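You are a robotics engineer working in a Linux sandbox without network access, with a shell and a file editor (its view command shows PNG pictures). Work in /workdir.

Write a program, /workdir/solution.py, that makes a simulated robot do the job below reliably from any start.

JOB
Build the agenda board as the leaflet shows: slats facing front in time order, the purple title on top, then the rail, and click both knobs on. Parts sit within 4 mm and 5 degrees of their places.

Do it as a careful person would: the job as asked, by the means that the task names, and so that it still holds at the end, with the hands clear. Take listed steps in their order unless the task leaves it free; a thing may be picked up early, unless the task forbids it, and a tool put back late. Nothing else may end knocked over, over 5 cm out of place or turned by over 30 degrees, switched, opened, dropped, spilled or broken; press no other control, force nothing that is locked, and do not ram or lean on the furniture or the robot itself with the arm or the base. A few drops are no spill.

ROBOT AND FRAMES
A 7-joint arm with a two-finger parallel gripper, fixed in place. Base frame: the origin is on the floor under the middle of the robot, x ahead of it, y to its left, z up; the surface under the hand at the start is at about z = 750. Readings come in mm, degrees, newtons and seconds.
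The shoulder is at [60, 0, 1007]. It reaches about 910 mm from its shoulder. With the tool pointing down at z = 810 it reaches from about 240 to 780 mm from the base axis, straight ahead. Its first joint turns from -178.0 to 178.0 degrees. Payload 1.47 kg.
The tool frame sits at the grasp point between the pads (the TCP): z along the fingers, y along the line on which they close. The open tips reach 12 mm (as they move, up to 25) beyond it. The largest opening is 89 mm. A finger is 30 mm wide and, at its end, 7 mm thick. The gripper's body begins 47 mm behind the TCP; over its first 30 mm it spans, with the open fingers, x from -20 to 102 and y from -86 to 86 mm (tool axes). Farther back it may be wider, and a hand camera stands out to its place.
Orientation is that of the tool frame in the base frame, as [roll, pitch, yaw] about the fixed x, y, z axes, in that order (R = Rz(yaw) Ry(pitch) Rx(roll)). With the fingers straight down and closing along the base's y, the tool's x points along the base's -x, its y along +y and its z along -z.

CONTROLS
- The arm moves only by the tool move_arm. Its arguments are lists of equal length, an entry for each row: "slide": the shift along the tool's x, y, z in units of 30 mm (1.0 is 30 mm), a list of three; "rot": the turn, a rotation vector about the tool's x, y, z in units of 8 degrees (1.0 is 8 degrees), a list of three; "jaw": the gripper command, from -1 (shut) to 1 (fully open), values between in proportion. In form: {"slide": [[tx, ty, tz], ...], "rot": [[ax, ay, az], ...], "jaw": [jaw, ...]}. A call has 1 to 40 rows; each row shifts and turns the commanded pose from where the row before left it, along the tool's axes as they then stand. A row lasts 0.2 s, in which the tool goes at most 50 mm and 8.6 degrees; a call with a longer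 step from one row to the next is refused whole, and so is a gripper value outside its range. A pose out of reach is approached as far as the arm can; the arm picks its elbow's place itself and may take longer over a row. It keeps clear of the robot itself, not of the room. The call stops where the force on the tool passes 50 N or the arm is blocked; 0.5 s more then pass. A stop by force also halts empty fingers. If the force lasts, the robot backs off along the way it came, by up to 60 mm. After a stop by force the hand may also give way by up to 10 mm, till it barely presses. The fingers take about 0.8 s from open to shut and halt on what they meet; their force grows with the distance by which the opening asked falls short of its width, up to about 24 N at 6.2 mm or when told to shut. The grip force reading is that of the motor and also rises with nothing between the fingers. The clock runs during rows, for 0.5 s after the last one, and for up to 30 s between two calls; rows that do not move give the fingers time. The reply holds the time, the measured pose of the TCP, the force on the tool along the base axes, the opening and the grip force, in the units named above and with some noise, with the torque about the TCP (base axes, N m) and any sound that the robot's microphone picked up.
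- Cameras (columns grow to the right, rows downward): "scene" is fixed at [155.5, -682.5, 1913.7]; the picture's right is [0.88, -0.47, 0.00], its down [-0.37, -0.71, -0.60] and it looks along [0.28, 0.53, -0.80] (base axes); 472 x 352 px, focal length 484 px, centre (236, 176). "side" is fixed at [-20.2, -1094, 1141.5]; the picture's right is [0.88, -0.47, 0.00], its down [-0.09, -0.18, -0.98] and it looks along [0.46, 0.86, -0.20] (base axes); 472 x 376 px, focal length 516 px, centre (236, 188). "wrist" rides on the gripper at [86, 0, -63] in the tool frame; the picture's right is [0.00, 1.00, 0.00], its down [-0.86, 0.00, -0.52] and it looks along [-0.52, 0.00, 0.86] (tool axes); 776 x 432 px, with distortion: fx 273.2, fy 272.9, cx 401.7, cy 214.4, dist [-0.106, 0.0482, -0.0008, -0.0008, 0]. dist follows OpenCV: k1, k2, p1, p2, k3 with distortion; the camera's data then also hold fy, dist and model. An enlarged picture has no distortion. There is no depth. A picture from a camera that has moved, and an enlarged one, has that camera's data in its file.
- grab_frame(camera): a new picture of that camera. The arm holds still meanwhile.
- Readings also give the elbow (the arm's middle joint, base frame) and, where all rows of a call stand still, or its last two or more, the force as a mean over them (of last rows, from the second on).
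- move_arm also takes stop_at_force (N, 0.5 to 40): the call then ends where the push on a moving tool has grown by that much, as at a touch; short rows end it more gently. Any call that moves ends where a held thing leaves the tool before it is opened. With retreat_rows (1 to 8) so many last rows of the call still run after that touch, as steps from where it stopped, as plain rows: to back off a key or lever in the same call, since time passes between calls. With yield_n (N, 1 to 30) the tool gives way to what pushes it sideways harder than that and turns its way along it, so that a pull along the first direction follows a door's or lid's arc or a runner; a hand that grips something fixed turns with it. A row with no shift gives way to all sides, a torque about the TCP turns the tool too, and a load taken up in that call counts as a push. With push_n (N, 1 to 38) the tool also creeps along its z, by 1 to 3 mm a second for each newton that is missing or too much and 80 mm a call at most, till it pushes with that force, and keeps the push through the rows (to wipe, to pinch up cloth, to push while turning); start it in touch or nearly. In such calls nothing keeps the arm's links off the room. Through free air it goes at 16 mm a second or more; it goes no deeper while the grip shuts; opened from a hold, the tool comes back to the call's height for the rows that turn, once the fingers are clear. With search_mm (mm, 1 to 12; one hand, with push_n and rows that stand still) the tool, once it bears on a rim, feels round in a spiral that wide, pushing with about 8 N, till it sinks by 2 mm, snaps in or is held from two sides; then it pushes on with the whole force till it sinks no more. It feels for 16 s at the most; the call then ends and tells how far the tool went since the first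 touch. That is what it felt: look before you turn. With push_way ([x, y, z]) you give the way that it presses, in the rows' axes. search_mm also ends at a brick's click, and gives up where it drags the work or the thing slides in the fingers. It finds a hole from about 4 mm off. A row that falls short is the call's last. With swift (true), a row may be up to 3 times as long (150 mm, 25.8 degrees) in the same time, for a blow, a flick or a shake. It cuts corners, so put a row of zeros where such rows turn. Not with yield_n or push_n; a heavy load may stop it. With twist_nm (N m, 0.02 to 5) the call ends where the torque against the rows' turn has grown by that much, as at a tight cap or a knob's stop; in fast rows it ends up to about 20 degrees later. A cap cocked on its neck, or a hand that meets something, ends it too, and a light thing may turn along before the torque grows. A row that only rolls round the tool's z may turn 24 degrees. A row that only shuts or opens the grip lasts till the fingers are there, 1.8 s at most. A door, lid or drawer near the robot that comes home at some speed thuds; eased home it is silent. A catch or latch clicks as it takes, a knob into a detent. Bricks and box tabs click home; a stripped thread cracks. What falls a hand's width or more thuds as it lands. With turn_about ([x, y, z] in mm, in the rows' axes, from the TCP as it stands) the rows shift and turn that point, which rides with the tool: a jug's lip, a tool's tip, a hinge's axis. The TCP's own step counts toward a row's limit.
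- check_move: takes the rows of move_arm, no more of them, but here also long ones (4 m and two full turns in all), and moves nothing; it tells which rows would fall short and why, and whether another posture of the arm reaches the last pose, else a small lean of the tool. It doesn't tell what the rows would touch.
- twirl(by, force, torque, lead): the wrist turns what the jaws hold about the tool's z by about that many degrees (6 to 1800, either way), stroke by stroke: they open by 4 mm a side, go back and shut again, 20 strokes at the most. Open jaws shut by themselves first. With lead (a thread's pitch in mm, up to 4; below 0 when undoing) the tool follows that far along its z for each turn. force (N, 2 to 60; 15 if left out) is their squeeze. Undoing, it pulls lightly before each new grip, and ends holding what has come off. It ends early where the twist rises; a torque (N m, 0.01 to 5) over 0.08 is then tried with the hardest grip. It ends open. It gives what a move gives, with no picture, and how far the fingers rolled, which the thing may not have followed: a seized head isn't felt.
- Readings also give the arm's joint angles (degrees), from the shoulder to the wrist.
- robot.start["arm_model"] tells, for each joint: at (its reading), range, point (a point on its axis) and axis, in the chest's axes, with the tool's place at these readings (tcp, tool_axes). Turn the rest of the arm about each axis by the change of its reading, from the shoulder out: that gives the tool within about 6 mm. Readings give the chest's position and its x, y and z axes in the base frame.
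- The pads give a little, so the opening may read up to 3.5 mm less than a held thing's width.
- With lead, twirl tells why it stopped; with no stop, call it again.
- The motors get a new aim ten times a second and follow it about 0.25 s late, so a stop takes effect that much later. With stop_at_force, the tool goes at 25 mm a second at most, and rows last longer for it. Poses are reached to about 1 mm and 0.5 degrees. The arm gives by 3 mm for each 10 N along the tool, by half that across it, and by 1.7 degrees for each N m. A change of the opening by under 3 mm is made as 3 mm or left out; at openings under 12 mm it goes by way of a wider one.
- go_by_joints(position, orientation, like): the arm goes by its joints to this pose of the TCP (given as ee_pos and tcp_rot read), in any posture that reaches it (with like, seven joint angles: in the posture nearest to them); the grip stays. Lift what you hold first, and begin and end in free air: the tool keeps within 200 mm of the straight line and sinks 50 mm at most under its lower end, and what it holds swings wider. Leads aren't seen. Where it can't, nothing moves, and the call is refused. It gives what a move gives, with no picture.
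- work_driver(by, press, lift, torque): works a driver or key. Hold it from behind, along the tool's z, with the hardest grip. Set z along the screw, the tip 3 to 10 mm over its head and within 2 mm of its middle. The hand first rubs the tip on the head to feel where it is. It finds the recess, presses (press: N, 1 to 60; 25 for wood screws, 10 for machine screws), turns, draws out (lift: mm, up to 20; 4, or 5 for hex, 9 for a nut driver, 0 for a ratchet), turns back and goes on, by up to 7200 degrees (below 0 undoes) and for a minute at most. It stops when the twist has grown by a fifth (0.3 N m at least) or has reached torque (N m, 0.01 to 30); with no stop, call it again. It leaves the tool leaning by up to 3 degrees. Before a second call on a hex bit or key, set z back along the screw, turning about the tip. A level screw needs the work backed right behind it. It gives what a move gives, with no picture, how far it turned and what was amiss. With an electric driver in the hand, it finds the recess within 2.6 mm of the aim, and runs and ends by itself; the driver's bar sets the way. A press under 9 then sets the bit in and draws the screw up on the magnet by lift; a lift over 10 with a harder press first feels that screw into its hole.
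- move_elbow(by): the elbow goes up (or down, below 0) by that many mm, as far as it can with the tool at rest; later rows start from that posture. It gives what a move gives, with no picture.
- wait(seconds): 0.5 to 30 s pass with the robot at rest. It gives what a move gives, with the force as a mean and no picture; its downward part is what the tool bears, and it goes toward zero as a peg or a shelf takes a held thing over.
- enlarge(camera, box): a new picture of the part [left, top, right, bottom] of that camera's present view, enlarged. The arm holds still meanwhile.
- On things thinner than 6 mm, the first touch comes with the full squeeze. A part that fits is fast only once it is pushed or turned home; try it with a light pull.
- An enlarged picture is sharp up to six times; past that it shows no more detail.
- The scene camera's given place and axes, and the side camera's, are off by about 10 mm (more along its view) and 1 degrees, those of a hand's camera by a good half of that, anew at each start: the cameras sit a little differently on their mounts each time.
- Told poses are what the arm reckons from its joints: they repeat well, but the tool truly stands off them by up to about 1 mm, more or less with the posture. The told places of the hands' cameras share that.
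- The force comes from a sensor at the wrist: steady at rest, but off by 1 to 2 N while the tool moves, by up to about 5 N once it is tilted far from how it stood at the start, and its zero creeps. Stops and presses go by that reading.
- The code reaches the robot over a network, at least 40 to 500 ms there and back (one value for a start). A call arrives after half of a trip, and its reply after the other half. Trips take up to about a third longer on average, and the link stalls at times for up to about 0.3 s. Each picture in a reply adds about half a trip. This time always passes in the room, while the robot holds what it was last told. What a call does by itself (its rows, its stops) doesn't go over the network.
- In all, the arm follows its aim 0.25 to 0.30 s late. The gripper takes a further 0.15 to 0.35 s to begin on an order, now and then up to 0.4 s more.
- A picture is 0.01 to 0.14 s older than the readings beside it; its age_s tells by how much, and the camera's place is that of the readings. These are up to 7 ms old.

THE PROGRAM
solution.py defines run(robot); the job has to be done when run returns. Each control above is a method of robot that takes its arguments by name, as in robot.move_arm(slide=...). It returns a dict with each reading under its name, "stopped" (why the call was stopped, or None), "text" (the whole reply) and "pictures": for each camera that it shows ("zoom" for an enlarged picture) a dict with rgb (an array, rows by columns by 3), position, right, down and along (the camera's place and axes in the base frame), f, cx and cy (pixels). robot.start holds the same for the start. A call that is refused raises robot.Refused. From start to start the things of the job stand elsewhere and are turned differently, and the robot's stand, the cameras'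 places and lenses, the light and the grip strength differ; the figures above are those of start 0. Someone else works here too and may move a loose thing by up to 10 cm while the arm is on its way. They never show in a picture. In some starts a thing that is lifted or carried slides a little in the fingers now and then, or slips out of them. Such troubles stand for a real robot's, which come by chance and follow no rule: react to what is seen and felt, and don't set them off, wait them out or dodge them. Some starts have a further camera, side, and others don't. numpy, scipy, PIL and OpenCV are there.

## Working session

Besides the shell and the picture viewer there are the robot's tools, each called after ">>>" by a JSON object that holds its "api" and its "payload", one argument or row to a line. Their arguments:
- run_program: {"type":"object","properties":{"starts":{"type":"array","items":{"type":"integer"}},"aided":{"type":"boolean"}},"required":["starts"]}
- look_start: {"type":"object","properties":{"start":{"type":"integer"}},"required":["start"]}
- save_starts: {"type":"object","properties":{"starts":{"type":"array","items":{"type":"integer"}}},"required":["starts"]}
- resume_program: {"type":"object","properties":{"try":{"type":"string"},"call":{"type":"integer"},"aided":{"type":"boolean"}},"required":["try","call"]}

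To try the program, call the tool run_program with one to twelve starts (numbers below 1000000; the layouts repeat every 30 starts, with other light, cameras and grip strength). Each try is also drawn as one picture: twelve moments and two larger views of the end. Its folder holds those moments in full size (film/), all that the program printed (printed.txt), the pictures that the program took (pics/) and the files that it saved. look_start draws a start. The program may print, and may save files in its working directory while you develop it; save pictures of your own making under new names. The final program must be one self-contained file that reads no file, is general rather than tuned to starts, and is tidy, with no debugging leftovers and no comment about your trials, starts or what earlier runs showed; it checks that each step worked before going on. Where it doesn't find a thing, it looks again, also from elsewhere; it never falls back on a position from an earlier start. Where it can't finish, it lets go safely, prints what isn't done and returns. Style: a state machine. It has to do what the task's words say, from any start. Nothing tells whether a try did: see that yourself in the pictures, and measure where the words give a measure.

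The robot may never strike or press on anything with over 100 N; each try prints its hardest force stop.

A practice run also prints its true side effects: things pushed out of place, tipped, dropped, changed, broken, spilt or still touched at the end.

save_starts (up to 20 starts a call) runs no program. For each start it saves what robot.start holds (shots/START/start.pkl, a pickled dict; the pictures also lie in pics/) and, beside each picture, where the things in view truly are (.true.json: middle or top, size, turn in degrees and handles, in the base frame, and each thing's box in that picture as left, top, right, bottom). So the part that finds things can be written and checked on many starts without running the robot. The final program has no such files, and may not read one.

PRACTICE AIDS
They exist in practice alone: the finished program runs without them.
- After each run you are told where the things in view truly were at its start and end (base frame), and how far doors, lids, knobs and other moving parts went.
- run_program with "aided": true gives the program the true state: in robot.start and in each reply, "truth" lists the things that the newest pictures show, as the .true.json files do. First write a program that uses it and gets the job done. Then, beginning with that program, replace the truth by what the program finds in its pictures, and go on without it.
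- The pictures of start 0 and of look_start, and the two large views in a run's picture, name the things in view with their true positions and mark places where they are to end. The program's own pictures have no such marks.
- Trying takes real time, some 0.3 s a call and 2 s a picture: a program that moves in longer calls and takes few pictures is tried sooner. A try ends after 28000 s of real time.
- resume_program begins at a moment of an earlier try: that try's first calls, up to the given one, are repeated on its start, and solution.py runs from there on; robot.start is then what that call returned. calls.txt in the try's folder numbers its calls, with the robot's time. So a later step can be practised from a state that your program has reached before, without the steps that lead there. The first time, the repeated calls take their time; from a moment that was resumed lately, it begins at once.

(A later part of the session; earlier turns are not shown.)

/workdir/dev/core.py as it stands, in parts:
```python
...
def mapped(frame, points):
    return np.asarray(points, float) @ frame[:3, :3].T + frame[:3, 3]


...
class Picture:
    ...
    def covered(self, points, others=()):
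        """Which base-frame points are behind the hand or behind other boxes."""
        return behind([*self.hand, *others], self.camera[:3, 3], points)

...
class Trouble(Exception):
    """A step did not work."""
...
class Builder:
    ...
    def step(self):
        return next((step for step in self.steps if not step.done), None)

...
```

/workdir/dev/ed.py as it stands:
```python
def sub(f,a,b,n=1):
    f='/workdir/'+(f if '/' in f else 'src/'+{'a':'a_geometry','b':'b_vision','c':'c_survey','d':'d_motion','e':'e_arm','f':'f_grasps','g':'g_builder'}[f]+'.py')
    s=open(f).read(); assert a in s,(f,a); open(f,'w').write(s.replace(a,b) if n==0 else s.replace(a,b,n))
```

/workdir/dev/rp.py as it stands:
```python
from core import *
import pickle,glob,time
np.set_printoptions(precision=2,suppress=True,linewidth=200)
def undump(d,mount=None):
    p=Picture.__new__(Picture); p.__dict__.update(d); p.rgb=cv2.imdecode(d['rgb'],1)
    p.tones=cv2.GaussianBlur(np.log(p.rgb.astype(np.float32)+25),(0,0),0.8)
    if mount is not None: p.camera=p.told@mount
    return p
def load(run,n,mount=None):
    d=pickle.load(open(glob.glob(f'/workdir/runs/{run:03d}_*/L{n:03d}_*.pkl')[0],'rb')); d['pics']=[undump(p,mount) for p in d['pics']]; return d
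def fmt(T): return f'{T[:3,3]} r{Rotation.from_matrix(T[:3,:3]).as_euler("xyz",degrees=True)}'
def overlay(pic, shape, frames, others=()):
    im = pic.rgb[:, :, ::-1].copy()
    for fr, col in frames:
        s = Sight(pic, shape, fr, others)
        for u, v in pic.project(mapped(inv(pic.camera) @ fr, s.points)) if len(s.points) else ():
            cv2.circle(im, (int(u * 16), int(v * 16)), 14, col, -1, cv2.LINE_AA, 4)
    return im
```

```bash
cd /workdir; sed -n 1,400p src/g_builder.py
```

```text
# ------------------------------------------------------------------------------- builder

class State(enum.Enum):
    SURVEY = enum.auto()
    STUDY = enum.auto()
    FIND = enum.auto()
    PLAN = enum.auto()
    PICK = enum.auto()
    GAUGE = enum.auto()
    CARRY = enum.auto()
    INSERT = enum.auto()
    RELEASE = enum.auto()
    CHECK = enum.auto()
    SET_DOWN = enum.auto()
    RECOVER = enum.auto()
    FINISH = enum.auto()
    DONE = enum.auto()


@dataclass(eq=False)
class Step:
    name: str
    seat: np.ndarray        # where the part belongs, in the plinth's frame
    done: bool = False

    @property
    def rise(self):
        """The height above the seat from which the part is put in."""
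        top = PLINTH_HEIGHT if self.name == "post" else POST_TOP + PIN_HEIGHT
        return top + 9 - self.seat[2, 3]


@dataclass(eq=False)
class Move:
    """One part's way in one grasp."""
    grasp: Grasp
    source: np.ndarray
    direct: bool            # false where the part is only set down to be grasped anew
    clutter: np.ndarray     # boxes for what stands around the source
    place: np.ndarray = None


def leaflet_steps(plinth):
    """The steps in the leaflet's order; of two like parts the farther one comes first."""
    seats = sorted(POST_SEATS, key=lambda seat: -norm((plinth @ seat)[:3, 3] - SHOULDER))
    return [*[Step("post", seat) for seat in seats],
            *[Step(name, level(z=PLINTH_HEIGHT + k * SLAT_HEIGHT)) for k, name in enumerate(SLAT_HUES)],
            Step("rail", level(z=POST_TOP)),
            *[Step("knob", seat @ level(PIN_X, 0, POST_HEIGHT + RAIL_HEIGHT)) for seat in seats]]


TABLE_BOX = box((0, 1400), (-1000, 1000), (TABLE - 100, TABLE - 4))
LOW_THINGS = raised(TABLE_BOX, 34)
EYE_HEIGHT, SURVEY_HEIGHT, FARTHEST = 1135.0, 1260.0, 900.0
SURVEY_EYES = [((470, -210), (470, 290)), ((560, -330), (400, 30), (560, 400)),
               ((620, -100), (380, -300), (620, 220), (330, 420))]
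STUDY_VIEWS = [((0, -190), 40), ((150, 0), -100), ((0, 190), -40), ((-150, 0), 100)]
NEUTRAL = aimed((450, 50, 1150), 0, 20)
PATIENCE = 10


class Builder:
    """The state machine. Each state is a method that returns the next state."""

    def __init__(self, robot):
        self.arm = Arm(robot)
        self.steps = leaflet_steps(np.eye(4))
        self.plan_view = self.plinth = None
        self.plinth_seen = False
        self.table_edge = np.inf
        self.leads = {name: [] for name in KINDS}      # where parts are thought to be
        self.loose = {name: [] for name in KINDS}      # measured poses of parts yet to be used
        self.left_at = {}                              # where the hand last let go of a part
        self.astray = set()                            # parts that may lie anywhere, in any way
        self.move = None
        self.held = None                               # the part's pose in the tool frame
        self.clear_height = 0.0                        # where the last descent began
        self.spread = np.zeros(2)                      # how the posts' tops stand apart beyond plan
        self.surveys = self.setbacks = 0
        self.troubled = None
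        self.failures = []                             # tool poses of this step's failed grasps

    def run(self):
        state = State.SURVEY
        while state is not State.DONE:
            try:
                state = getattr(self, state.name.lower())()
            except (Trouble, self.arm.robot.Refused) as trouble:
                print(f"{state.name}: {trouble}")
                self.troubled, self.setbacks = state, self.setbacks + 1
                state = State.RECOVER if self.setbacks < PATIENCE + 3 else State.FINISH

    # What is known

    @property
    def step(self):
        return next((step for step in self.steps if not step.done), None)

    @property
    def kind(self):
        return KINDS[self.step.name]

    @property
    def seat(self):
        return self.plinth @ self.step.seat

    @property
    def front(self):
        return bearing(-self.plinth[:3, 1])

    def offset(self, at):
        """How far the corners of the step's part at that pose are from where they belong."""
        corners = self.kind.shape.corners
        return min(norm(mapped(at @ level(yaw=turn) - self.seat, corners), axis=1).max()
                   for turn in self.kind.symmetries)

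    def needed(self, name):
        return sum(step.name == name and not step.done for step in self.steps)

    def built(self, plinth):
        """The boxes of the parts that are in place."""
        return np.concatenate([NOTHING, *[plinth @ step.seat @ KINDS[step.name].shape.boxes
                                          for step in self.steps if step.done]])

    def things(self, besides=None):
        """The boxes of the board and of the free posts, but for the part at `besides`."""
        if self.plinth is None:
            return NOTHING
        standing = [(KINDS[step.name].shape, self.plinth @ step.seat) for step in self.steps if step.done]
        free = self.needed("post") - (self.held is not None)
        standing += [(POST, at) for at in (self.loose["post"] + self.leads["post"])[:max(free, 0)]]
        return np.concatenate([self.plinth @ PLINTH.boxes, *[
            at @ shape.boxes for shape, at in standing
            if besides is None or difference(at, besides)[0] > 6]])

    def obstacles(self, floor=TABLE_BOX, besides=None):
        wall = box((0, 1400), (min(self.table_edge + 15, 1000), 1400), (0, 2000))
        return np.concatenate([[floor, wall], self.things(besides)])

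    def travel(self, goal):
        load = NOTHING if self.held is None else self.held @ self.kind.shape.boxes
        clutter = NOTHING if self.move is None else self.move.clutter
        self.arm.travel(goal, np.concatenate([self.obstacles(LOW_THINGS), clutter]), load)

    # Looking

    def view(self, eye, target, turn=0.0):
        """The tool pose for that view, moved away from the wall where it comes too near."""
        tool = self.arm.overlook(eye, target, turn)
        body = body_boxes(tool[None], finger_boxes(FULL_OPENING))[0]
        leftmost = (body[:, 1, 3] + np.abs(body[:, 1, :3]).sum(axis=1)).max()
        return level(y=min(0.0, self.table_edge - 15 - leftmost)) @ tool

    def look_at(self, shape, at, margin, way):
        """A close picture of the shape from a place with a free view, if possible toward `way`."""
        points, middle = mapped(at, shape.points[::5]), mapped(at, shape.middle)
        distance = 120 if shape is SLAT else 80
        eyes = [middle + distance * toward(way + turn) + (EYE_HEIGHT - middle[2]) * UP
                for turn in (0, 35, -35, 70, -70, 110, -110)]
        others = self.things(besides=at)
        hidden = [behind(others, eye, points).mean() + 0.04 * k for k, eye in enumerate(eyes)]
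        self.arm.set_opening(FULL_OPENING)
        self.travel(self.view(eyes[np.argmin(hidden)], middle))
        return self.arm.close_picture(mapped(at, shape.corners), margin)

    def tones_of(self, look):
        """The function that makes things of that look stand out in a picture, if there is one."""
        if look in ("dark", *SLAT_HUES):
            return lambda picture: look_of(picture.rgb, self.plan_view.colour, look)
        return None

    def coloured(self, picture, at, others):
        """Whether the step's part at that pose stands out by its colour, if it is a slat."""
        return self.kind is not SLATS or Sight(picture, SLAT, at, others).contrast(
            inv(picture.camera) @ at, self.tones_of(self.step.name)(picture)) > 0.3

    def measure(self, picture, guess, span=(4, 4, 3), turns=(0,)):
        """The exact pose of the step's part near `guess`; None if it doesn't show."""
        kind, others = self.kind, self.things(besides=guess)
        along, sideways, spin = np.minimum(span, kind.doubt)
        at, support = max((locate([picture], kind.shape, guess @ level(yaw=turn),
                                  (along, sideways, 0, 0, 0, spin), (along, sideways, 0.7, 0.2, 0.2, spin),
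                                  others, kind.shape.centre(guess), self.tones_of(self.step.name))
                           for turn in turns), key=lambda result: result[1])
        return at if support > kind.proof and self.coloured(picture, at, others) else None

    def examine(self, lead):
        """Looks closely at a lead; the exact pose of the part there, or None."""
        kind = self.kind
        if kind is not SLATS:
            picture = self.look_at(kind.shape, lead, 35, azimuth(lead[:3, 3]) + 180)
            return self.measure(picture, lead, kind.doubt, (0, 180) if kind is POSTS else (0,))
        first = None
        for _ in range(2):
            picture = self.look_at(SLAT, lead, 45, bearing(-lead[:3, 1]))
            at = self.measure(picture, lead, kind.doubt)
            if at is None:
                break
            if lettering([picture], at) > 0:
                return at
            first, lead = at if first is None else first, at @ level(yaw=180)
        return first

    def search(self, lead):
        """Looks at a lead from two sides; the pose of the part there however it lies, or None."""
        kind, shape, tones = self.kind, self.kind.shape, self.tones_of(self.step.name)
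        centre, board = shape.centre(lead), np.concatenate([self.plinth @ PLINTH.boxes, self.built(self.plinth)])
        pictures = [self.look_at(shape, lead, 50, bearing(side * centre[:3, 1])) for side in (1, -1)]
        ground = raised(centre, shape.heights(lead)[0] - centre[2, 3])
        fits = []
        for stance, sigma in kind.stances:
            at = ground @ stance
            if difference(shape.centre(at), centre)[0] < 30:
                for span in (np.multiply(sigma, (1, 1, 1, 0, 1, 1)), np.minimum(sigma, (3, 3, 3, 20, 2, 2))):
                    at, support = locate(pictures, shape, at, span, sigma, board, shape.centre(at), tones)
                fits.append((at, support))
        at, support = max(fits, key=lambda fit: fit[1], default=(None, 0.0))
        if support < kind.proof + 0.1 or not any(self.coloured(picture, at, board) for picture in pictures):
            return None
        return self.right_way_round(at, pictures) if kind is SLATS else at

    def right_way_round(self, at, pictures):
        """Of the four poses in which a slat fills the same space, the one that agrees best with
        its print and with the way its ends pointed before."""
        before = self.left_at.get(self.step.name, np.zeros((4, 4)))[:3, 0]
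        ways = [at @ pose(SLAT.middle, turn) @ pose(-SLAT.middle) for turn in (np.zeros(3), *180 * np.eye(3))]
        return max(ways, key=lambda way: 4 * lettering(pictures, way) + way[:3, 0] @ before + 0.3 * way[2, 2])

    def measure_spread(self):
        """Measures the posts' tops, which may lean apart by more than the rail's holes allow."""
        picture = self.look_at(SLAT, raised(self.plinth, POST_TOP - SLAT_HEIGHT), 17, self.front)
        posts = [self.plinth @ seat for seat in POST_SEATS]
        fits = [locate([picture], POST, post, (4, 4, 0, 0, 0, 0), (3, 3, 0, 0.1, 0.1, 0.5),
                       self.things(besides=post), raised(post, POST_HEIGHT)) for post in posts]
        if min(support for _, support in fits) > 0.5:
            right, left = [mapped(at - post, (0, 0, POST_HEIGHT)) for (at, _), post in zip(fits, posts)]
            self.spread = (right - left) @ self.plinth[:3, :2]

    # The part in the hand

    def between_pads(self):
        """The tool's frame without the grasp's tilt: x along the part, toward the camera."""
        return self.arm.tool @ pitched(-self.move.grasp.tilt)

    def in_front(self, at, depth=np.inf):
        """Points of the step's part at that pose on the camera's side of the fingers, from the
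        farthest one to `depth` mm nearer."""
        points = mapped(inv(self.between_pads()) @ at, self.kind.shape.points)
        points = points[points[:, 0] > min(-14, points[:, 0].max() - 14)]
        reach = norm(points, axis=1)
        return mapped(self.between_pads(), points[reach > reach.max() - depth])

    def measure_held(self, also=np.zeros((0, 3)), others=()):
        """Measures how the part sits in the hand: snugly as before, slid and tipped, or as the
        grasp was planned. Returns the picture of its far end, which takes in the points `also`."""
        arm, kind, name = self.arm, self.kind, self.step.name
        expected, pivot = arm.tool @ self.held, self.between_pads()
        pictures = [arm.close_picture(np.vstack([self.in_front(expected, 26), also]), 7)]
        if kind in (POSTS, RAILS):
            pictures.append(arm.close_picture(self.in_front(expected), 10))

        def fit(guess, span, sigma):
            return locate(pictures, kind.shape, guess, span, sigma, others, pivot, self.tones_of(name))

        forward, sink, tip = kind.play
        snug = (1.2, 1.2, 0, 0, min(tip, 1.2), 0), (1, 1, forward / 10, 0.2, tip / 6, 0.3)
        at, support = fit(expected, *snug)
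        unmoved = difference(at @ inv(expected) @ pivot, pivot)[0] < 1.9
        if support < 0.8 or not unmoved:
            rival = max(fit(expected, (forward, 1.2, sink, 0, tip, 0), (forward / 2, 1, 8, 0.2, tip / 2, 0.3)),
                        fit(arm.tool @ inv(self.move.grasp.frame), *snug), key=lambda result: result[1])
            if rival[1] > support + 0.12 * unmoved:
                at, support = rival
        if support < 0.45:
            raise Trouble(f"the {name} doesn't show in the hand")
        self.held = inv(arm.tool) @ at
        return pictures[0]

    def barely_held(self):
        """Whether the part has slid so far that the fingers have little left of it."""
        grip = self.move.grasp
        return (grip.stance @ (inv(self.held) - grip.frame))[2, 3] > max(grip.hover - 23, 4)

    def slipped_out(self):
        return self.held is not None and self.arm.width < self.move.grasp.width / 2 - 1

    def underside(self):
        return mapped(self.arm.tool @ self.held, self.kind.shape.corners)[:, 2].min()

    def keep_height(self, underside):
        """Rises by as much as the held part has sunk below that height."""
        sunk = underside - self.underside()
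        if sunk > 3:
            self.arm.rise_to(self.arm.aim[2, 3] + sunk)

    # Finding the things

    def survey(self):
        """Takes wide pictures of the whole table, from other places each time."""
        pictures = []
        self.arm.set_opening(FULL_OPENING)
        for x, y in SURVEY_EYES[self.surveys % len(SURVEY_EYES)]:
            view = self.view(np.array([x, y, SURVEY_HEIGHT]), np.array([x + 110.0, y, TABLE]))
            if self.surveys or pictures:
                self.travel(view)
            else:
                self.arm.unfold(view)
            pictures.append(self.arm.wide_picture())
        self.plan_view = Survey(pictures, self.built(self.plinth))
        self.table_edge = max(self.plan_view.edge, self.table_edge if self.surveys else 0.0)
        self.surveys += 1
        if not self.plinth_seen:
            return State.STUDY
        self.spot_parts()
        return State.FIND

    def spotted(self, look, z, *patch):
        """The best few patches of that look that the arm can get to."""
        return [at for at in self.plan_view.spot(look, TABLE + z, *patch)
                if norm(at[:2, 3]) < FARTHEST][:3 + (look == "black")]

    def usual_leads(self, name):
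        """Poses of the part as it is laid out, beside the plinth."""
        if name == "post":
            leads = [block @ level(yaw=turn) @ level(-BLOCK_SOCKET_X, 0, HOLDER_FLOOR)
                     for block in self.spotted("wood", 30, 110, 60, 6, 12) for turn in (0, 180)]
        elif name == "rail":
            leads = [raised(at, REST_HEIGHT) for at in self.spotted("metal", 22, 248, 22, 5, 10)]
        elif name == "knob":
            leads = self.spotted("black", 15, 17, 17, 12, 14)
        else:
            leads = [raised(at, HOLDER_FLOOR) @ level(yaw=180 * (at[:2, 1] @ at[:2, 3] < 0))
                     for at in self.spotted(name, 27, 200, 6, 9, 10)]
        return [at for at in leads if (np.abs((inv(self.plinth) @ at)[:2, 3]) > PLINTH.high[:2]).any()]

    def stray_leads(self, name):
        """Poses in which the part may have come to rest after a fall."""
        near = self.left_at.get(name, self.plinth)
        if name == "post":
            leads = [*self.spotted("metal", POST_HEIGHT, 12, 12, 12, 14, near),
                     *[at @ LYING_POSTS[0] for at in self.spotted("metal", 20, 200, 20, 5, 10, near)]]
        elif name == "rail":
            leads = [raised(at, REST_HEIGHT) for at in self.spotted("metal", 14, 248, 22, 8, 10, near)]
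        elif name == "knob":
            leads = self.spotted("black", 15, 17, 17, 12, 14, near)
        else:
            leads = [*[raised(at, 17) for at in self.spotted(name, 18, 200, 14, 22, 10, near)],
                     raised(self.plinth, POST_TOP)]
        return [at for at in leads if difference(at, near)[0] < 600]

    def spot_parts(self):
        """Takes leads for the parts that are still needed from the newest survey."""
        for name in filter(self.needed, KINDS):
            known = [self.left_at[name]] if name in self.left_at else []
            strays = self.stray_leads(name) if name in self.astray else []
            self.leads[name], self.loose[name] = known + self.loose[name] + strays + self.usual_leads(name), []

    def circle_plinth(self, guess):
        """Pictures from all sides with the plinth's pose in each, as far as they show it."""
        pictures, sightings = [], []
        for side, turn in STUDY_VIEWS:
            eye = mapped(guess, (*side, EYE_HEIGHT + 10 - TABLE))
            self.travel(self.view(eye, guess[:3, 3], turn))
            span, spin = (28, 4) if sightings else (42, 20)
            picture = self.arm.close_picture(mapped(guess, PLINTH.corners), span + 7)
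            at, support = locate([picture], PLINTH, guess, (span, span, 16, 0, 0, spin),
                                 (20, 20, 12, 1, 1, 12), self.built(guess), tones=self.tones_of("dark"))
            if support < 0.6:
                break
            pictures, sightings = pictures + [picture], sightings + [at]
            guess = mean_level(sightings)
        return pictures, sightings

    def study(self):
        """Measures the plinth, tells its front by the lettering, and calibrates the camera."""
        begun = self.steps[0].done
        for guess in [self.plinth] * begun + self.spotted("dark", 22, 270, 110, 6, 14):
            pictures, sightings = self.circle_plinth(guess)
            if len(pictures) == len(STUDY_VIEWS):
                mount, plinth, support = calibrate(pictures, sightings, self.built(sightings[0]))
                if support > 0.7:
                    break
        else:
            raise Trouble("the plinth was not found")
        self.arm.mount = mount
        for picture in pictures + self.plan_view.pictures:
            picture.camera = picture.told @ mount
        ways = [plinth, plinth @ level(yaw=180)]
        if begun:
            self.plinth = max(ways, key=lambda way: way[:3, 0] @ self.plinth[:3, 0])
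        else:
            self.plinth = max(ways, key=lambda way: max(
                print_contrast(picture, way, 80, PLINTH.high[1], (4, 16)) for picture in pictures))
            self.steps = leaflet_steps(self.plinth)
        self.plinth_seen = True
        self.plan_view = Survey(self.plan_view.pictures, self.built(self.plinth))
        self.spot_parts()
        return State.FIND
```

```bash
cd /workdir; sed -n 400,760p src/g_builder.py
```

```text
        return State.FIND

    def find(self):
        """Measures the next part; of the posts both, since either may go first."""
        if self.arm.twisted:
            self.travel(NEUTRAL)
            self.arm.unfold(NEUTRAL)
        if self.kind is RAILS:
            self.measure_spread()
        name = self.step.name
        leads, loose = self.leads[name], self.loose[name]
        used = [self.plinth @ step.seat for step in self.steps if step.done and step.name == name]
        while leads and len(loose) < (self.needed(name) if name == "post" else 1):
            at = self.search(leads[0]) if name in self.astray else self.examine(leads[0])
            leads.pop(0)
            if at is not None and all(difference(at, other)[0] > 15 for other in loose + used):
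                if self.kind is not KNOBS and self.offset(at) < 6:
                    return self.next_step()
                loose.append(at)
        if not loose:
            if self.troubled is State.FIND:
                self.astray.add(name)
            raise Trouble(f"the {name} was not found")
        return State.PLAN

    # Moving a part

    def placing(self, grip, besides=None):
        """The part's pose in its place that suits the grasp best, and the strain there."""
        return easiest(self.kind, grip, self.seat, self.step.rise, self.obstacles(besides=besides))

    def prospects(self, besides=None):
        """Each grasp with the cost of bringing the part into its place from it, the cheapest
        first, and with whether that is done without grasping anew."""
        kind = self.kind
        costs = [self.placing(grip, besides)[1] for grip in kind.grasps]
        detour = REGRASP_COST + min(grip.cost + cost for grip, cost in zip(kind.grasps, costs))
        return sorted(((grip.cost + min(cost, detour), grip, cost < detour) for grip, cost
                       in itertools.zip_longest(kind.grasps + kind.fetching, costs, fillvalue=np.inf)),
                      key=lambda prospect: prospect[0])

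    def clutter_around(self, at):
        """Boxes for what stands around the step's part, unless a holder gives it room."""
        if self.kind is not KNOBS and self.step.name not in self.astray:
            return NOTHING
        view = Survey([*self.plan_view.pictures, self.arm.wide_picture()], self.built(self.plinth))
        return view.clutter(mapped(at, self.kind.shape.points[::3]))

    def plan(self):
        """Chooses the part and the grasp, and whether it has to be grasped anew on the way."""
        kind, least = self.kind, np.inf
        for at in self.loose[self.step.name]:
            obstacles, clutter = self.obstacles(besides=at), self.clutter_around(at)
            for onward, grip, direct in self.prospects(at):
                if onward < least:
                    source, cost = easiest(kind, grip, grip.tipped(at), kind.lift, obstacles, clutter,
                                           self.failures)
                    if onward + cost < least:
                        least = onward + cost
                        self.move = Move(grip, source @ inv(grip.tipped(UPRIGHT)), direct, clutter)
        if least == np.inf:
            raise Trouble(f"the {self.step.name} or its place is out of reach")
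        return State.PICK

    def pick(self):
        """Makes sure from close by that the part is still there, grips it and lifts it."""
        arm, kind, name, move, grip = self.arm, self.kind, self.step.name, self.move, self.move.grasp
        goal, hand = grip.tipped(move.source) @ grip.frame, [*HAND_BODY, *finger_boxes(grip.opening)]
        lift = max(headroom(goal @ hand, move.clutter, kind.lift),
                   headroom(move.source @ kind.shape.boxes, self.things(besides=move.source), kind.lift))
        arm.set_opening(grip.opening)
        self.travel(within_reach(withdrawn(goal, max(grip.hover, lift))))
        self.clear_height = arm.aim[2, 3]
        source = self.measure(arm.close_picture(self.in_front(move.source), 10), move.source)
        if source is None:
            raise Trouble(f"the {name} is no longer there")
        move.source, goal = source, grip.tipped(source) @ grip.frame
        if not arm.slide(withdrawn(goal, grip.hover - 2), goal, step=5, stop_at_force=4):
            raise Trouble(f"the fingers touched something beside the {name}")
        if grip.feel and not arm.slide(raised(goal, -grip.feel), step=1.5, stop_at_force=3):
            arm.slide(raised(arm.aim, 1.5))
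        arm.set_opening(0)
        if not grip.width - 3.5 < arm.width < grip.width + 1.5:
            raise Trouble(f"the fingers missed the {name}")
        error = inv(arm.tool) @ goal
        self.held = pose(error[:3, 3] * (1, 0, 1), turn_of(error) * (0, 1, 0)) @ inv(grip.frame)
        self.loose[name] = [at for at in self.loose[name] if difference(at, source)[0] > 12]
        if not arm.slide(raised(arm.aim, lift), step=5, stop_at_force=12) and not self.slipped_out():
            self.lower(source, beyond=0)
            self.let_go(source)
            raise Trouble(f"the {name} did not come free")
        return State.GAUGE

    def gauge(self):
        """Looks at the part in the hand, and lifts it further if it has slid down."""
        if self.slipped_out():
            raise Trouble(f"the {self.step.name} slipped out")
        underside = self.underside()
        self.measure_held()
        self.keep_height(underside)
        return State.CARRY if self.move.direct and not self.barely_held() else State.SET_DOWN

    def carry(self):
        """Takes the part to just above its place, a little aside so that the place shows."""
        move, grip = self.move, self.move.grasp
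        if max(difference(inv(self.held), grip.frame)) > 4:
            grip = replace(grip, frame=inv(self.held))
        move.place, cost = self.placing(grip)
        if cost == np.inf:
            move.direct = False
            return State.SET_DOWN
        goal = raised(move.place, self.step.rise) @ inv(self.held)
        heading, (forward, sideways, up) = heading_of(goal), self.kind.peek
        sideways *= np.sign(toward(heading + 90) @ (SHOULDER - goal[:3, 3]))
        shift = forward * toward(heading) + sideways * toward(heading + 90) + up * UP
        self.travel(within_reach(pose(shift) @ goal))
        self.clear_height = goal[2, 3]
        return State.INSERT

    def align(self):
        """Measures the held part and its place in one picture; returns the place."""
        arm, place, underside = self.arm, self.move.place, self.underside()
        ahead = place[:3, 3] + 20 * toward(heading_of(arm.tool))
        post = min((self.plinth @ seat for seat in POST_SEATS), key=lambda at: norm(at[:2, 3] - ahead[:2]))
        points = mapped(post, box_corners((-12, 12), (-9, 9), (POST_HEIGHT, POST.high[2])))
        landmarks = [(POST, post, 5)]
        if self.kind is POSTS:
            points = mapped(place, box_corners((-30, 30), (-56, 56), (12,)))
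            landmarks = [(PLINTH, self.plinth, 5)]
        elif self.kind is RAILS:
            midway = np.sign((inv(self.plinth) @ post)[0, 3]) * -self.spread / 2
            skew = np.degrees(self.spread[1] / (2 * HOLE_X))
            place = self.plinth @ level(*midway, 0, skew) @ inv(self.plinth) @ place
        elif self.kind is KNOBS:
            landmarks = [(RAIL, raised(self.plinth, POST_TOP), 5), (POST, post, 1.2)]
        picture = self.measure_held(points)
        if self.barely_held():
            raise Trouble(f"the {self.step.name} has slid in the fingers")
        middle, shift = points.mean(axis=0), np.eye(4)
        for shape, anchor, span in landmarks:
            others = [*arm.tool @ self.held @ self.kind.shape.boxes,
                      *shift @ (NOTHING if shape is PLINTH else self.things(besides=anchor))]
            at, support = locate([picture], shape, shift @ anchor, (span, span, 0, 0, 0, 0),
                                 (span, span, span / 7, 0.1, 0.1, span / 10), others, shift @ level(*middle))
            if support < 0.45:
                self.plinth_seen = self.troubled is not State.INSERT
                raise Trouble("the board doesn't show where it was")
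            shift = pose(mapped(at @ inv(anchor), middle) - middle)
        self.keep_height(underside)
        return shift @ place

    def insert(self):
        """Puts the part into its place."""
        place = self.align()
        seated = self.thread_slat(place) if self.kind is SLATS else self.feel_in(place)
        if not seated:
            raise Trouble(f"the {self.step.name} stopped short of its place")
        if self.kind is KNOBS:
            self.click()
        return State.RELEASE

    def approach(self, *goals):
        if not self.arm.slide(*goals, step=5, stop_at_force=4):
            raise Trouble(f"the {self.step.name} was stopped above its place")

    def feel_in(self, place):
        """Lowers the part; if it stops on a rim, tries again a little to each side."""
        arm, above = self.arm, raised(place, self.step.rise - 5) @ inv(self.held)
        self.approach(raised(above, 5), above)
        arm.settle(above, self.held[:3, 3])
        above, aside = arm.aim, 2.2 if self.kind is KNOBS else 1.4
        for turn in (0, 180, 90, 270):
            if self.lower(place):
                return True
            if above[2, 3] - arm.tool[2, 3] > 11:
                return False
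            arm.slide(above, pose(aside * toward(heading_of(above) + turn)) @ above, step=5)
        return self.lower(place)

    def thread_slat(self, place):
        """Dips the end below the camera into its groove, pushes it home there to make room,
        then lets the other end in and lowers the slat."""
        arm = self.arm
        side = np.sign(place[:3, 0] @ toward(heading_of(arm.tool)))
        corner = level(side * SLAT.high[0])
        mouth = raised(place, POST_TOP + TABLE - place[2, 3]) @ corner
        start, dipped, home, flat, threaded = [
            mouth @ level(side * forward, 0, height) @ pitched(side * pitch) @ inv(self.held @ corner)
            for forward, height, pitch in ((-3, 4, 8), (-3, -6, 8), (0, -6, 8), (0.7, -9, 0), (0, -13, 0))]

        def glide(origin, *goals):
            return arm.slide(*arm.aim @ inv(origin) @ goals, step=2, stop_at_force=3.5)

        self.approach(start)
        arm.settle(start, (self.held @ corner)[:3, 3])
        if not glide(start, dipped):
            return False
        glide(dipped, home)
        return glide(home, flat, threaded) and self.lower(place)

    def lower(self, place, beyond=2.0):
        """Lowers the part until it rests; whether it has gone all the way down."""
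        arm, seated = self.arm, (place @ inv(self.held))[2, 3]
        for force, allowed in ((5, 2.5), (9, 7)):
            arm.slide(raised(arm.aim, seated - arm.tool[2, 3] - beyond), step=5, stop_at_force=force)
            if self.slipped_out():
                raise Trouble(f"the {self.step.name} slipped out")
            if arm.tool[2, 3] - seated < allowed:
                return True
        return False

    def click(self):
        """Presses the knob home, harder if no click is heard."""
        arm = self.arm
        arm.sounds = ""
        for force in (19, 32):
            if arm.slide(raised(arm.aim, -force - 3), step=2, stop_at_force=force):
                arm.slide(raised(arm.aim, arm.tool[2, 3] - arm.aim[2, 3]), step=4)
            if "snap" in arm.sounds:
                return
        raise Trouble("the knob did not click")

    def let_go(self, at, height=0.0):
        """Opens the fingers and takes them clear of the part, which is then thought to be at
        `at`, and up to that height at least."""
        arm, grip, name = self.arm, self.move.grasp, self.step.name
        arm.set_opening(grip.opening)
        self.held, self.left_at[name] = None, at
        self.leads[name].insert(0, at)
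        arm.leave(max(height, arm.aim[2, 3] + grip.hover, self.kind.shape.heights(at)[1] + 38))

    def release(self):
        """Lets go, once a picture shows that the part has not tipped in the fingers."""
        arm = self.arm
        if self.kind in (POSTS, RAILS):
            self.measure_held(others=self.things())
            if (arm.tool @ self.held)[2, 2] < np.cos(np.radians(3.5 if self.kind is POSTS else 2.0)):
                raise Trouble(f"the {self.step.name} has tipped on its way in")
        self.let_go(self.move.place, arm.aim[2, 3] + self.step.rise)
        return State.CHECK

    def check(self):
        """Looks at the board from the front: the part has to show in its place."""
        name = self.step.name
        sightings = (self.measure(self.look_at(self.kind.shape, self.seat, 15, self.front + turn), self.seat)
                     for turn in (0, 45, -45))
        at = next((at for at in sightings if at is not None), None)
        if at is None or (self.kind is not KNOBS and self.offset(at) > 4):
            self.astray.add(name)
            raise Trouble(f"the {name} doesn't show in its place")
        self.leads[name].pop(0)
        return self.next_step()

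    def next_step(self):
        self.left_at.pop(self.step.name, None)
        self.step.done = True
        self.setbacks, self.troubled, self.failures = 0, None, []
        return State.FINISH if self.step is None else State.FIND

    # Grasping anew

    def resting_places(self):
        """Poses in which the held part can be laid down, each with a cost: on bare spots of the
        table, or a slat flat on the posts' tops."""
        grounds = np.array([level(x, y, TABLE, yaw) for x in range(380, 621, 40)
                            for y in range(-360, 361, 40) for yaw in range(0, 360, 30)])
        cube = box_corners((-1, 1), (-1, 1), (-1, 1))
        points = np.vstack([self.kind.shape.points[::12],
                            *[mapped(part, cube) for part in inv(self.held) @ HAND_BODY]])
        for stance in np.unique([UPRIGHT, self.move.grasp.stance], axis=0):
            outline = mapped(stance, points)[mapped(stance, points)[:, 2] < 45]
            room = self.plan_view.clearance(np.array([mapped(ground, outline) for ground in grounds]))
            for ground, free in zip(grounds, room.min(axis=1)):
                if free > 25:
                    yield 200 / free + difference(ground, self.plinth)[0] / 300, ground @ stance
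        if self.kind is SLATS:
            for yaw, stance in itertools.product((0, 180), FLAT_SLATS):
                yield 8.0, self.plinth @ level(0, 0, POST_TOP, yaw) @ stance

    def best_resting_place(self):
        """The resting place from which the held part is best grasped anew."""
        kind, obstacles, prospects = self.kind, self.obstacles(), self.prospects()
        best, least = None, np.inf
        for cost, place in sorted(self.resting_places(), key=lambda option: option[0]):
            if cost + prospects[0][0] + 2 > least:
                break
            place, strained = easiest(kind, replace(self.move.grasp, frame=inv(self.held), stance=place),
                                      place, kind.lift + 15, obstacles)
            for onward, grip, _ in prospects:
                if cost + strained + onward + 1 < least:
                    total = cost + strained + onward + easiest(kind, grip, place, kind.lift, obstacles)[1]
                    if total < least:
                        best, least = place, total
        if best is None:
            raise Trouble(f"there is no place to lay the {self.step.name} down")
        return best

    def set_down(self):
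        """Lays the part down to grasp it anew, or puts it back if it is still over where it was."""
        arm, place = self.arm, self.move.source
        beside_board = self.offset(place) > 60
        still_there = norm((arm.tool @ self.held - place)[:2, 3]) < 8 and (
            self.move.direct or self.barely_held())
        if not (beside_board and still_there):
            if not (beside_board and self.kind is RAILS):
                place = self.best_resting_place()
            self.travel(raised(place, self.kind.lift + 15) @ inv(self.held))
            with contextlib.suppress(Trouble):
                self.gauge()
        self.clear_height = arm.aim[2, 3]
        self.approach(raised(place, self.kind.lift) @ inv(self.held))
        if not self.lower(place, beyond=8):
            raise Trouble(f"the {self.step.name} can't be set down there")
        self.let_go(place)
        self.setbacks += 1
        return self.next_try()

    # When something goes wrong

    def next_try(self, survey=False):
        if self.setbacks > PATIENCE:
            return State.FINISH
        name = self.step.name
        if survey or not (self.plinth_seen and self.leads[name] + self.loose[name]):
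            return State.SURVEY
        self.leads[name][:0], self.loose[name] = self.loose[name], []
        return State.FIND

    def recover(self):
        """Draws the hand back and takes the step up again where that makes sense."""
        arm, move = self.arm, self.move
        if self.slipped_out():
            at_board = self.troubled in (State.INSERT, State.RELEASE)
            below = raised(arm.tool @ self.held, TABLE - self.underside())
            self.astray.add(self.step.name)
            self.let_go(move.place if at_board else below, self.clear_height)
            return State.CHECK if at_board and self.kind is not KNOBS else self.next_try(survey=True)
        if self.troubled in (State.PICK, State.GAUGE):
            self.failures.append(move.source @ move.grasp.frame)
        if self.held is None:
            arm.set_opening(max(arm.opening, 0 if move is None else move.grasp.opening))
            arm.leave(self.clear_height)
            return self.next_try()
        arm.rise_to(self.clear_height)
        worth_retrying = self.plinth_seen and self.troubled is not State.GAUGE and self.setbacks % 3
        return State.GAUGE if worth_retrying else State.SET_DOWN

    def finish(self):
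        """Leaves the hand empty and clear, and tells what is not done."""
        arm, missing = self.arm, [step.name for step in self.steps if not step.done]
        print("Not done: " + ", ".join(missing) if missing else "The agenda board is built.")
        with contextlib.suppress(arm.robot.Refused):
            if self.held is not None:
                arm.slide(raised(arm.aim, TABLE - self.underside()), step=5, stop_at_force=5)
                self.let_go(arm.tool @ self.held)
            arm.rise_to(TABLE + POST_TOP + 80)
        return State.DONE


def run(robot):
    Builder(robot).run()
```

```bash
cd /workdir/dev; cat ed.py; cat build.sh; cat wrap.py; cat inject.py; cat scan.py; cat lg.sh
```

```text
def sub(f,a,b,n=1):
    f='/workdir/'+(f if '/' in f else 'src/'+{'a':'a_geometry','b':'b_vision','c':'c_survey','d':'d_motion','e':'e_arm','f':'f_grasps','g':'g_builder'}[f]+'.py')
    s=open(f).read(); assert a in s,(f,a); open(f,'w').write(s.replace(a,b) if n==0 else s.replace(a,b,n))
#!/bin/bash
cd /workdir; cat src/*.py > dev/core.py
if [ "$1" = final ]; then cp dev/core.py solution.py; elif [ "$1" != core ]; then (cat dev/core.py dev/wrap.py; for f in "$@"; do cat dev/$f.py; done) > solution.py; fi


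# ======================= dev instrumentation =======================
import pickle as _pk, time as _time, traceback as _tb
np.set_printoptions(precision=2, suppress=True, linewidth=200)
_LOG = open('log.txt', 'w', buffering=1)
_N = dict(call=0, loc=0, pic=0, t=0.0, t0=_time.time())
def log(*a): print(*a, file=_LOG)
def _fmt(T): return f'{T[:3,3]} r{Rotation.from_matrix(T[:3,:3]).as_euler("xyz",degrees=True)}'
_SH = {id(v): k for k, v in globals().items() if isinstance(v, Shape)}
def overlay(pic, shape, frames, others=()):
    im = pic.rgb[:, :, ::-1].copy()
    for fr, col in frames:
        s = Sight(pic, shape, fr, others)
        for u, v in pic.project(mapped(inv(pic.camera) @ fr, s.points)) if len(s.points) else ():
            cv2.circle(im, (int(u * 16), int(v * 16)), 14, col, -1, cv2.LINE_AA, 4)
    return im
def _dump(pic):
    d = dict(pic.__dict__); d.pop('tones'); d['rgb'] = cv2.imencode('.png', pic.rgb)[1]; return d
_locate = locate
def locate(pictures, shape, guess, span, sigma, others=(), pivot=None, tones=None):
    t = _time.time(); at, sup = _locate(pictures, shape, guess, span, sigma, others, pivot, tones)
    _N['loc'] += 1; n = f"L{_N['loc']:03d}_{_SH.get(id(shape))}"
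    P = pivot if pivot is not None else guess @ pose(shape.middle); d = inv(P) @ at @ inv(guess) @ P
    log(f'  {n} sup {sup:.2f} d {d[:3,3]} r {turn_of(d)} at {_fmt(at)} {_time.time()-t:.1f}s')
    cv2.imwrite(n + '.jpg', overlay(pictures[0], shape, [(guess, (0, 0, 255)), (at, (0, 255, 0))], others))
    _pk.dump(dict(pics=[_dump(p) for p in pictures], shape=_SH.get(id(shape)), guess=guess, span=span, sigma=sigma, others=others, pivot=pivot,
                  tones=tones is not None, name=_B.step.name if _B.step else None, white=_B.plan_view.colour, at=at, sup=sup), open(n + '.pkl', 'wb'))
    return at, sup
_calibrate = calibrate
def calibrate(*a):
    r = _calibrate(*a); log('  calib', r[0][:3, 3], turn_of(r[0]), _fmt(r[1]), round(r[2], 2)); return r
_con = Sight.contrast
def _con2(*a):
    r = _con(*a); log('  contrast', round(float(r), 2)); return r
Sight.contrast = _con2
_pc = print_contrast
def print_contrast(*a):
    r = _pc(*a); log('  print', round(float(r), 3)); return r
_spot = Survey.spot
def _spot2(self, *a, **k):
    t = _time.time(); r = _spot(self, *a, **k); log('  spot', a[0], ' '.join(f'({p[0,3]:.0f},{p[1,3]:.0f},{bearing(p[:3,0]):.0f})' for p in r[:5]), f'{_time.time()-t:.1f}s'); return r
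Survey.spot = _spot2
_route = plan_route
def plan_route(*a, **k):
    t = _time.time(); r = _route(*a, **k)
    log('  route', None if r is None else [l[-1][:3, 3].round() for l in r], f'{_time.time()-t:.1f}s'); return r
class _Proxy:
    def __init__(s, r): s._r = r; s.start = r.start; s.Refused = r.Refused
    def __getattr__(s, n):
        f = getattr(s._r, n)
        def g(**k):
            r = f(**k); _N['call'] += 1
            if 'ee_pos' in r:
                _N['t'] = r['time']
                log(f"   #{_N['call']} {r['time']} {n[:4]}{len(k.get('slide',()))} {k.get('stop_at_force','')} {r['ee_pos']} {r['tcp_rot']} F{r['contact_force']} w{r['width']} j{[round(j) for j in r['joint angles']]} e{[round(j) for j in r['elbow']]} {r.get('heard','')} {(r['stopped'] or '')[:70]}")
            else:
                p = list(r['pictures'].values())[0]; log(f"   #{_N['call']} {n} {k.get('box','')} {p['rgb'].shape} f{p['f']}")
            for t in (r.get('truth') or ()) if _N.get('truth', 1) else ():
                key = (t['name'], tuple(t['centre']), t.get('yaw'), t.get('tilt'))
                if key not in _SEEN and any(w in t['name'] for w in ('slat', 'post', 'rail', 'knob', 'plinth')): _SEEN.add(key); log('     truth', *key)
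            return r
        return g
_SEEN = set()
for _s in State:
    if hasattr(Builder, _s.name.lower()):
        def _w(f, nm):
            def g(self):
                log(f"== {nm} {self.step.name if self.step else ''} call {_N['call']} real {_time.time()-_N['t0']:.0f}")
                try: r = f(self)
                except Trouble as e: log('!! TROUBLE', nm, e); raise
                if nm == 'SURVEY': _pk.dump([_dump(p) for p in self.plan_view.pictures], open(f'survey{self.surveys}.pkl', 'wb'))
                if nm == 'STUDY': _pk.dump((self.arm.mount, self.plinth, self.plan_view.colour), open('study.pkl', 'wb'))
                if nm == 'PLAN' and self.move: log('  grasp', _fmt(self.move.grasp.frame), 'lean', self.move.grasp.lean, 'direct', self.move.direct)
                return r
            return g
        setattr(Builder, _s.name.lower(), _w(getattr(Builder, _s.name.lower()), _s.name))
def run(robot):
    global _B
    _B = Builder(_Proxy(robot))
    try: _B.run()
    except Exception: log(_tb.format_exc()); print(_tb.format_exc()[-600:])
    log('END real', round(_time.time() - _N['t0']), 'sim', _N['t'])

# ======================= dev fault injection: open the jaws during a carry =======================
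_RNG = None; _DROP = dict(armed=False, left=None)
def _choose(rng): return {}
_carry = Builder.carry
def _carry2(self):
    global _RNG
    if _RNG is None:
        _RNG = np.random.default_rng(int(abs(self.plinth[0, 3] * 1000))); _DROP['left'] = _choose(_RNG); log('drops', _DROP['left'])
    i = self.steps.index(self.step)
    _DROP['armed'] = _DROP['left'].get(i, 0) > 0
    if _DROP['armed']: _DROP['left'][i] -= 1
    try: return _carry(self)
    finally: _DROP['armed'] = False
Builder.carry = _carry2
_travel = Arm.travel
def _travel2(self, goal, obstacles, load=NOTHING):
    if not _DROP['armed']: return _travel(self, goal, obstacles, load)
    _DROP['armed'] = False
    legs = plan_route(self.aim, goal, np.concatenate([finger_boxes(self.width), load]), obstacles)
    keys = [p for poses in legs for p in poses[::-2][::-1]]
    rows = [row for a, b in zip([self.aim, *keys], keys) for row in line_between(a, b, 48, 8)]
    k = int(_RNG.integers(2, len(rows) + 1)); rows = np.array(rows[:k])
    steps = inv(np.array([self.aim, *rows[:-1]])) @ rows
    jaw = [-1.0] * k; jaw[-3:] = [2 * (self.width + 9) / FULL_OPENING - 1] * len(jaw[-3:])
    self._note(self.robot.move_arm(slide=(steps[:, :3, 3] / 30).tolist(), rot=[(turn_of(s) / 8).tolist() for s in steps], jaw=jaw))
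    self.aim = rows[-1]; self.follow([self.aim] * 4); self.follow([self.aim] * 4)
    log('DROPPED', _B.step.name, k, _fmt(self.tool @ _B.held))
    raise Trouble("injected drop")
Arm.travel = _travel2
# per run: low supports, big in-hand shifts, troubles, stops
import sys,glob,re
for pat in sys.argv[1:]:
  for f in sorted(glob.glob(f'/workdir/runs/{pat}/log.txt'),key=lambda f:int(re.findall(r'start(\d+)',f)[0])):
    st='';out=[];el=0;last=None
    for l in open(f):
        if l.startswith('=='): st=' '.join(l.split()[1:3])
        m=re.match(r'  (L\d+)_(\w+) sup ([\d.]+) d \[(.*?)\] r \[(.*?)\]',l)
        if m:
            d=[float(x) for x in m[4].split()]; r=[float(x) for x in m[5].split()]; s=st.split()[0]
            if float(m[3])<.6 and s not in('FIND','STUDY'): out.append(f'{st}:{m[1]}={m[3]}')
            elif s not in('FIND','STUDY') and (max(map(abs,d))>3.5 or max(map(abs,r))>3): out.append(f'{st}:{m[1]} d{[round(x) for x in d]} r{[round(x) for x in r]}'.replace(', ',','))
        if l.startswith('!!'): out.append('!!'+l[10:].strip()[:44])
        if 'left the tool' in l or 'passed its limit' in l or 'blocked' in l or 'thud' in l: out.append(st+':'+l.split()[0]+l[l.rfind(']')+1:].rstrip()[:50])
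        if ' move0 ' in l: el+=1
        if 'direct False' in l: out.append(st+' hop')
        if 'Traceback' in l: out.append('CRASH')
    print(f.split('/')[-2],f'elbow{el}',' | '.join(out[:22]))
#!/bin/bash
# lg.sh run from_regex nlines
grep -A${3:-30} -m1 -E "$2" /workdir/runs/$1/log.txt | sed -E 's/ j\[[^]]*\] e\[[^]]*\]//; s/  +/ /g; s/, /,/g; s/\[ /[/g; s/ [0-9.]+s$//' | grep -v -E "^ route" | cut -c1-${4:-150}
```

```bash
cd /workdir/dev; cat > /tmp/e1.py <<'E'
from ed import sub
sub('g','''                fits.append((at, support))
''','''                points = mapped(at, shape.points)
                if min(picture.covered(points, board).mean() for picture in pictures) < 0.5:
                    fits.append((at, support))
''')
sub('g','''        if least == np.inf:
            raise Trouble(f"the {self.step.name} or its place is out of reach")''','''        if least == np.inf:
            self.loose[self.step.name] = []
            raise Trouble(f"the {self.step.name} or its place is out of reach")''')
sub('e','0.4 * np.eye(6)[3:]','0.6 * np.eye(6)[3:]')
E
PYTHONPATH=. python /tmp/e1.py; ./build.sh; cp -r ../src ../tmp/src_020; timeout 500 python t11.py 0 1 2>&1 | tail -5; cat t24.py | head -40
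```

```text
0 4s 
1 4s 
from rp import *
import re,sys
for d in sorted(glob.glob(f'/workdir/runs/{sys.argv[1]}')):
    txt=open(d+'/log.txt').read().split('\n'); last=None; a=Arm.__new__(Arm); a.pairs=[]; a.lens=pose((86,0,-63),(-24.4,-24.4,87.57)); res=[]; out=[]
    for l in txt:
        m=re.match(r'\s+#\d+ \S+ move\d+ \S* (\[.*?\]) (\[.*?\])',l)
        if m: last=pose(eval(m[1])); last[:3,:3]=Rotation.from_euler('xyz',eval(m[2]),degrees=True).as_matrix()
        m=re.match(r'\s+(L\d+_\w+) sup',l)
        if m and last is not None:
            p=pickle.load(open(f'{d}/{m[1]}.pkl','rb'))['pics'][0]
            if norm(p['told'][:3,3]-last[:3,3])<112:
                a.pairs.append((last,p['told'])); a._reconcile()
                R=last.copy(); R[:3,3]=0; e=inv(pose(last[:3,3])@a.bias@R@a.lens)@p['told']; res.append(np.r_[e[:3,3],turn_of(e)])
                if len(res) in (5,): out.append(np.r_[a.bias[:3,3],turn_of(a.bias)])
            last=None
    print(d.split('/')[-1],*out,np.r_[a.bias[:3,3],turn_of(a.bias)],np.std(res,0))
```

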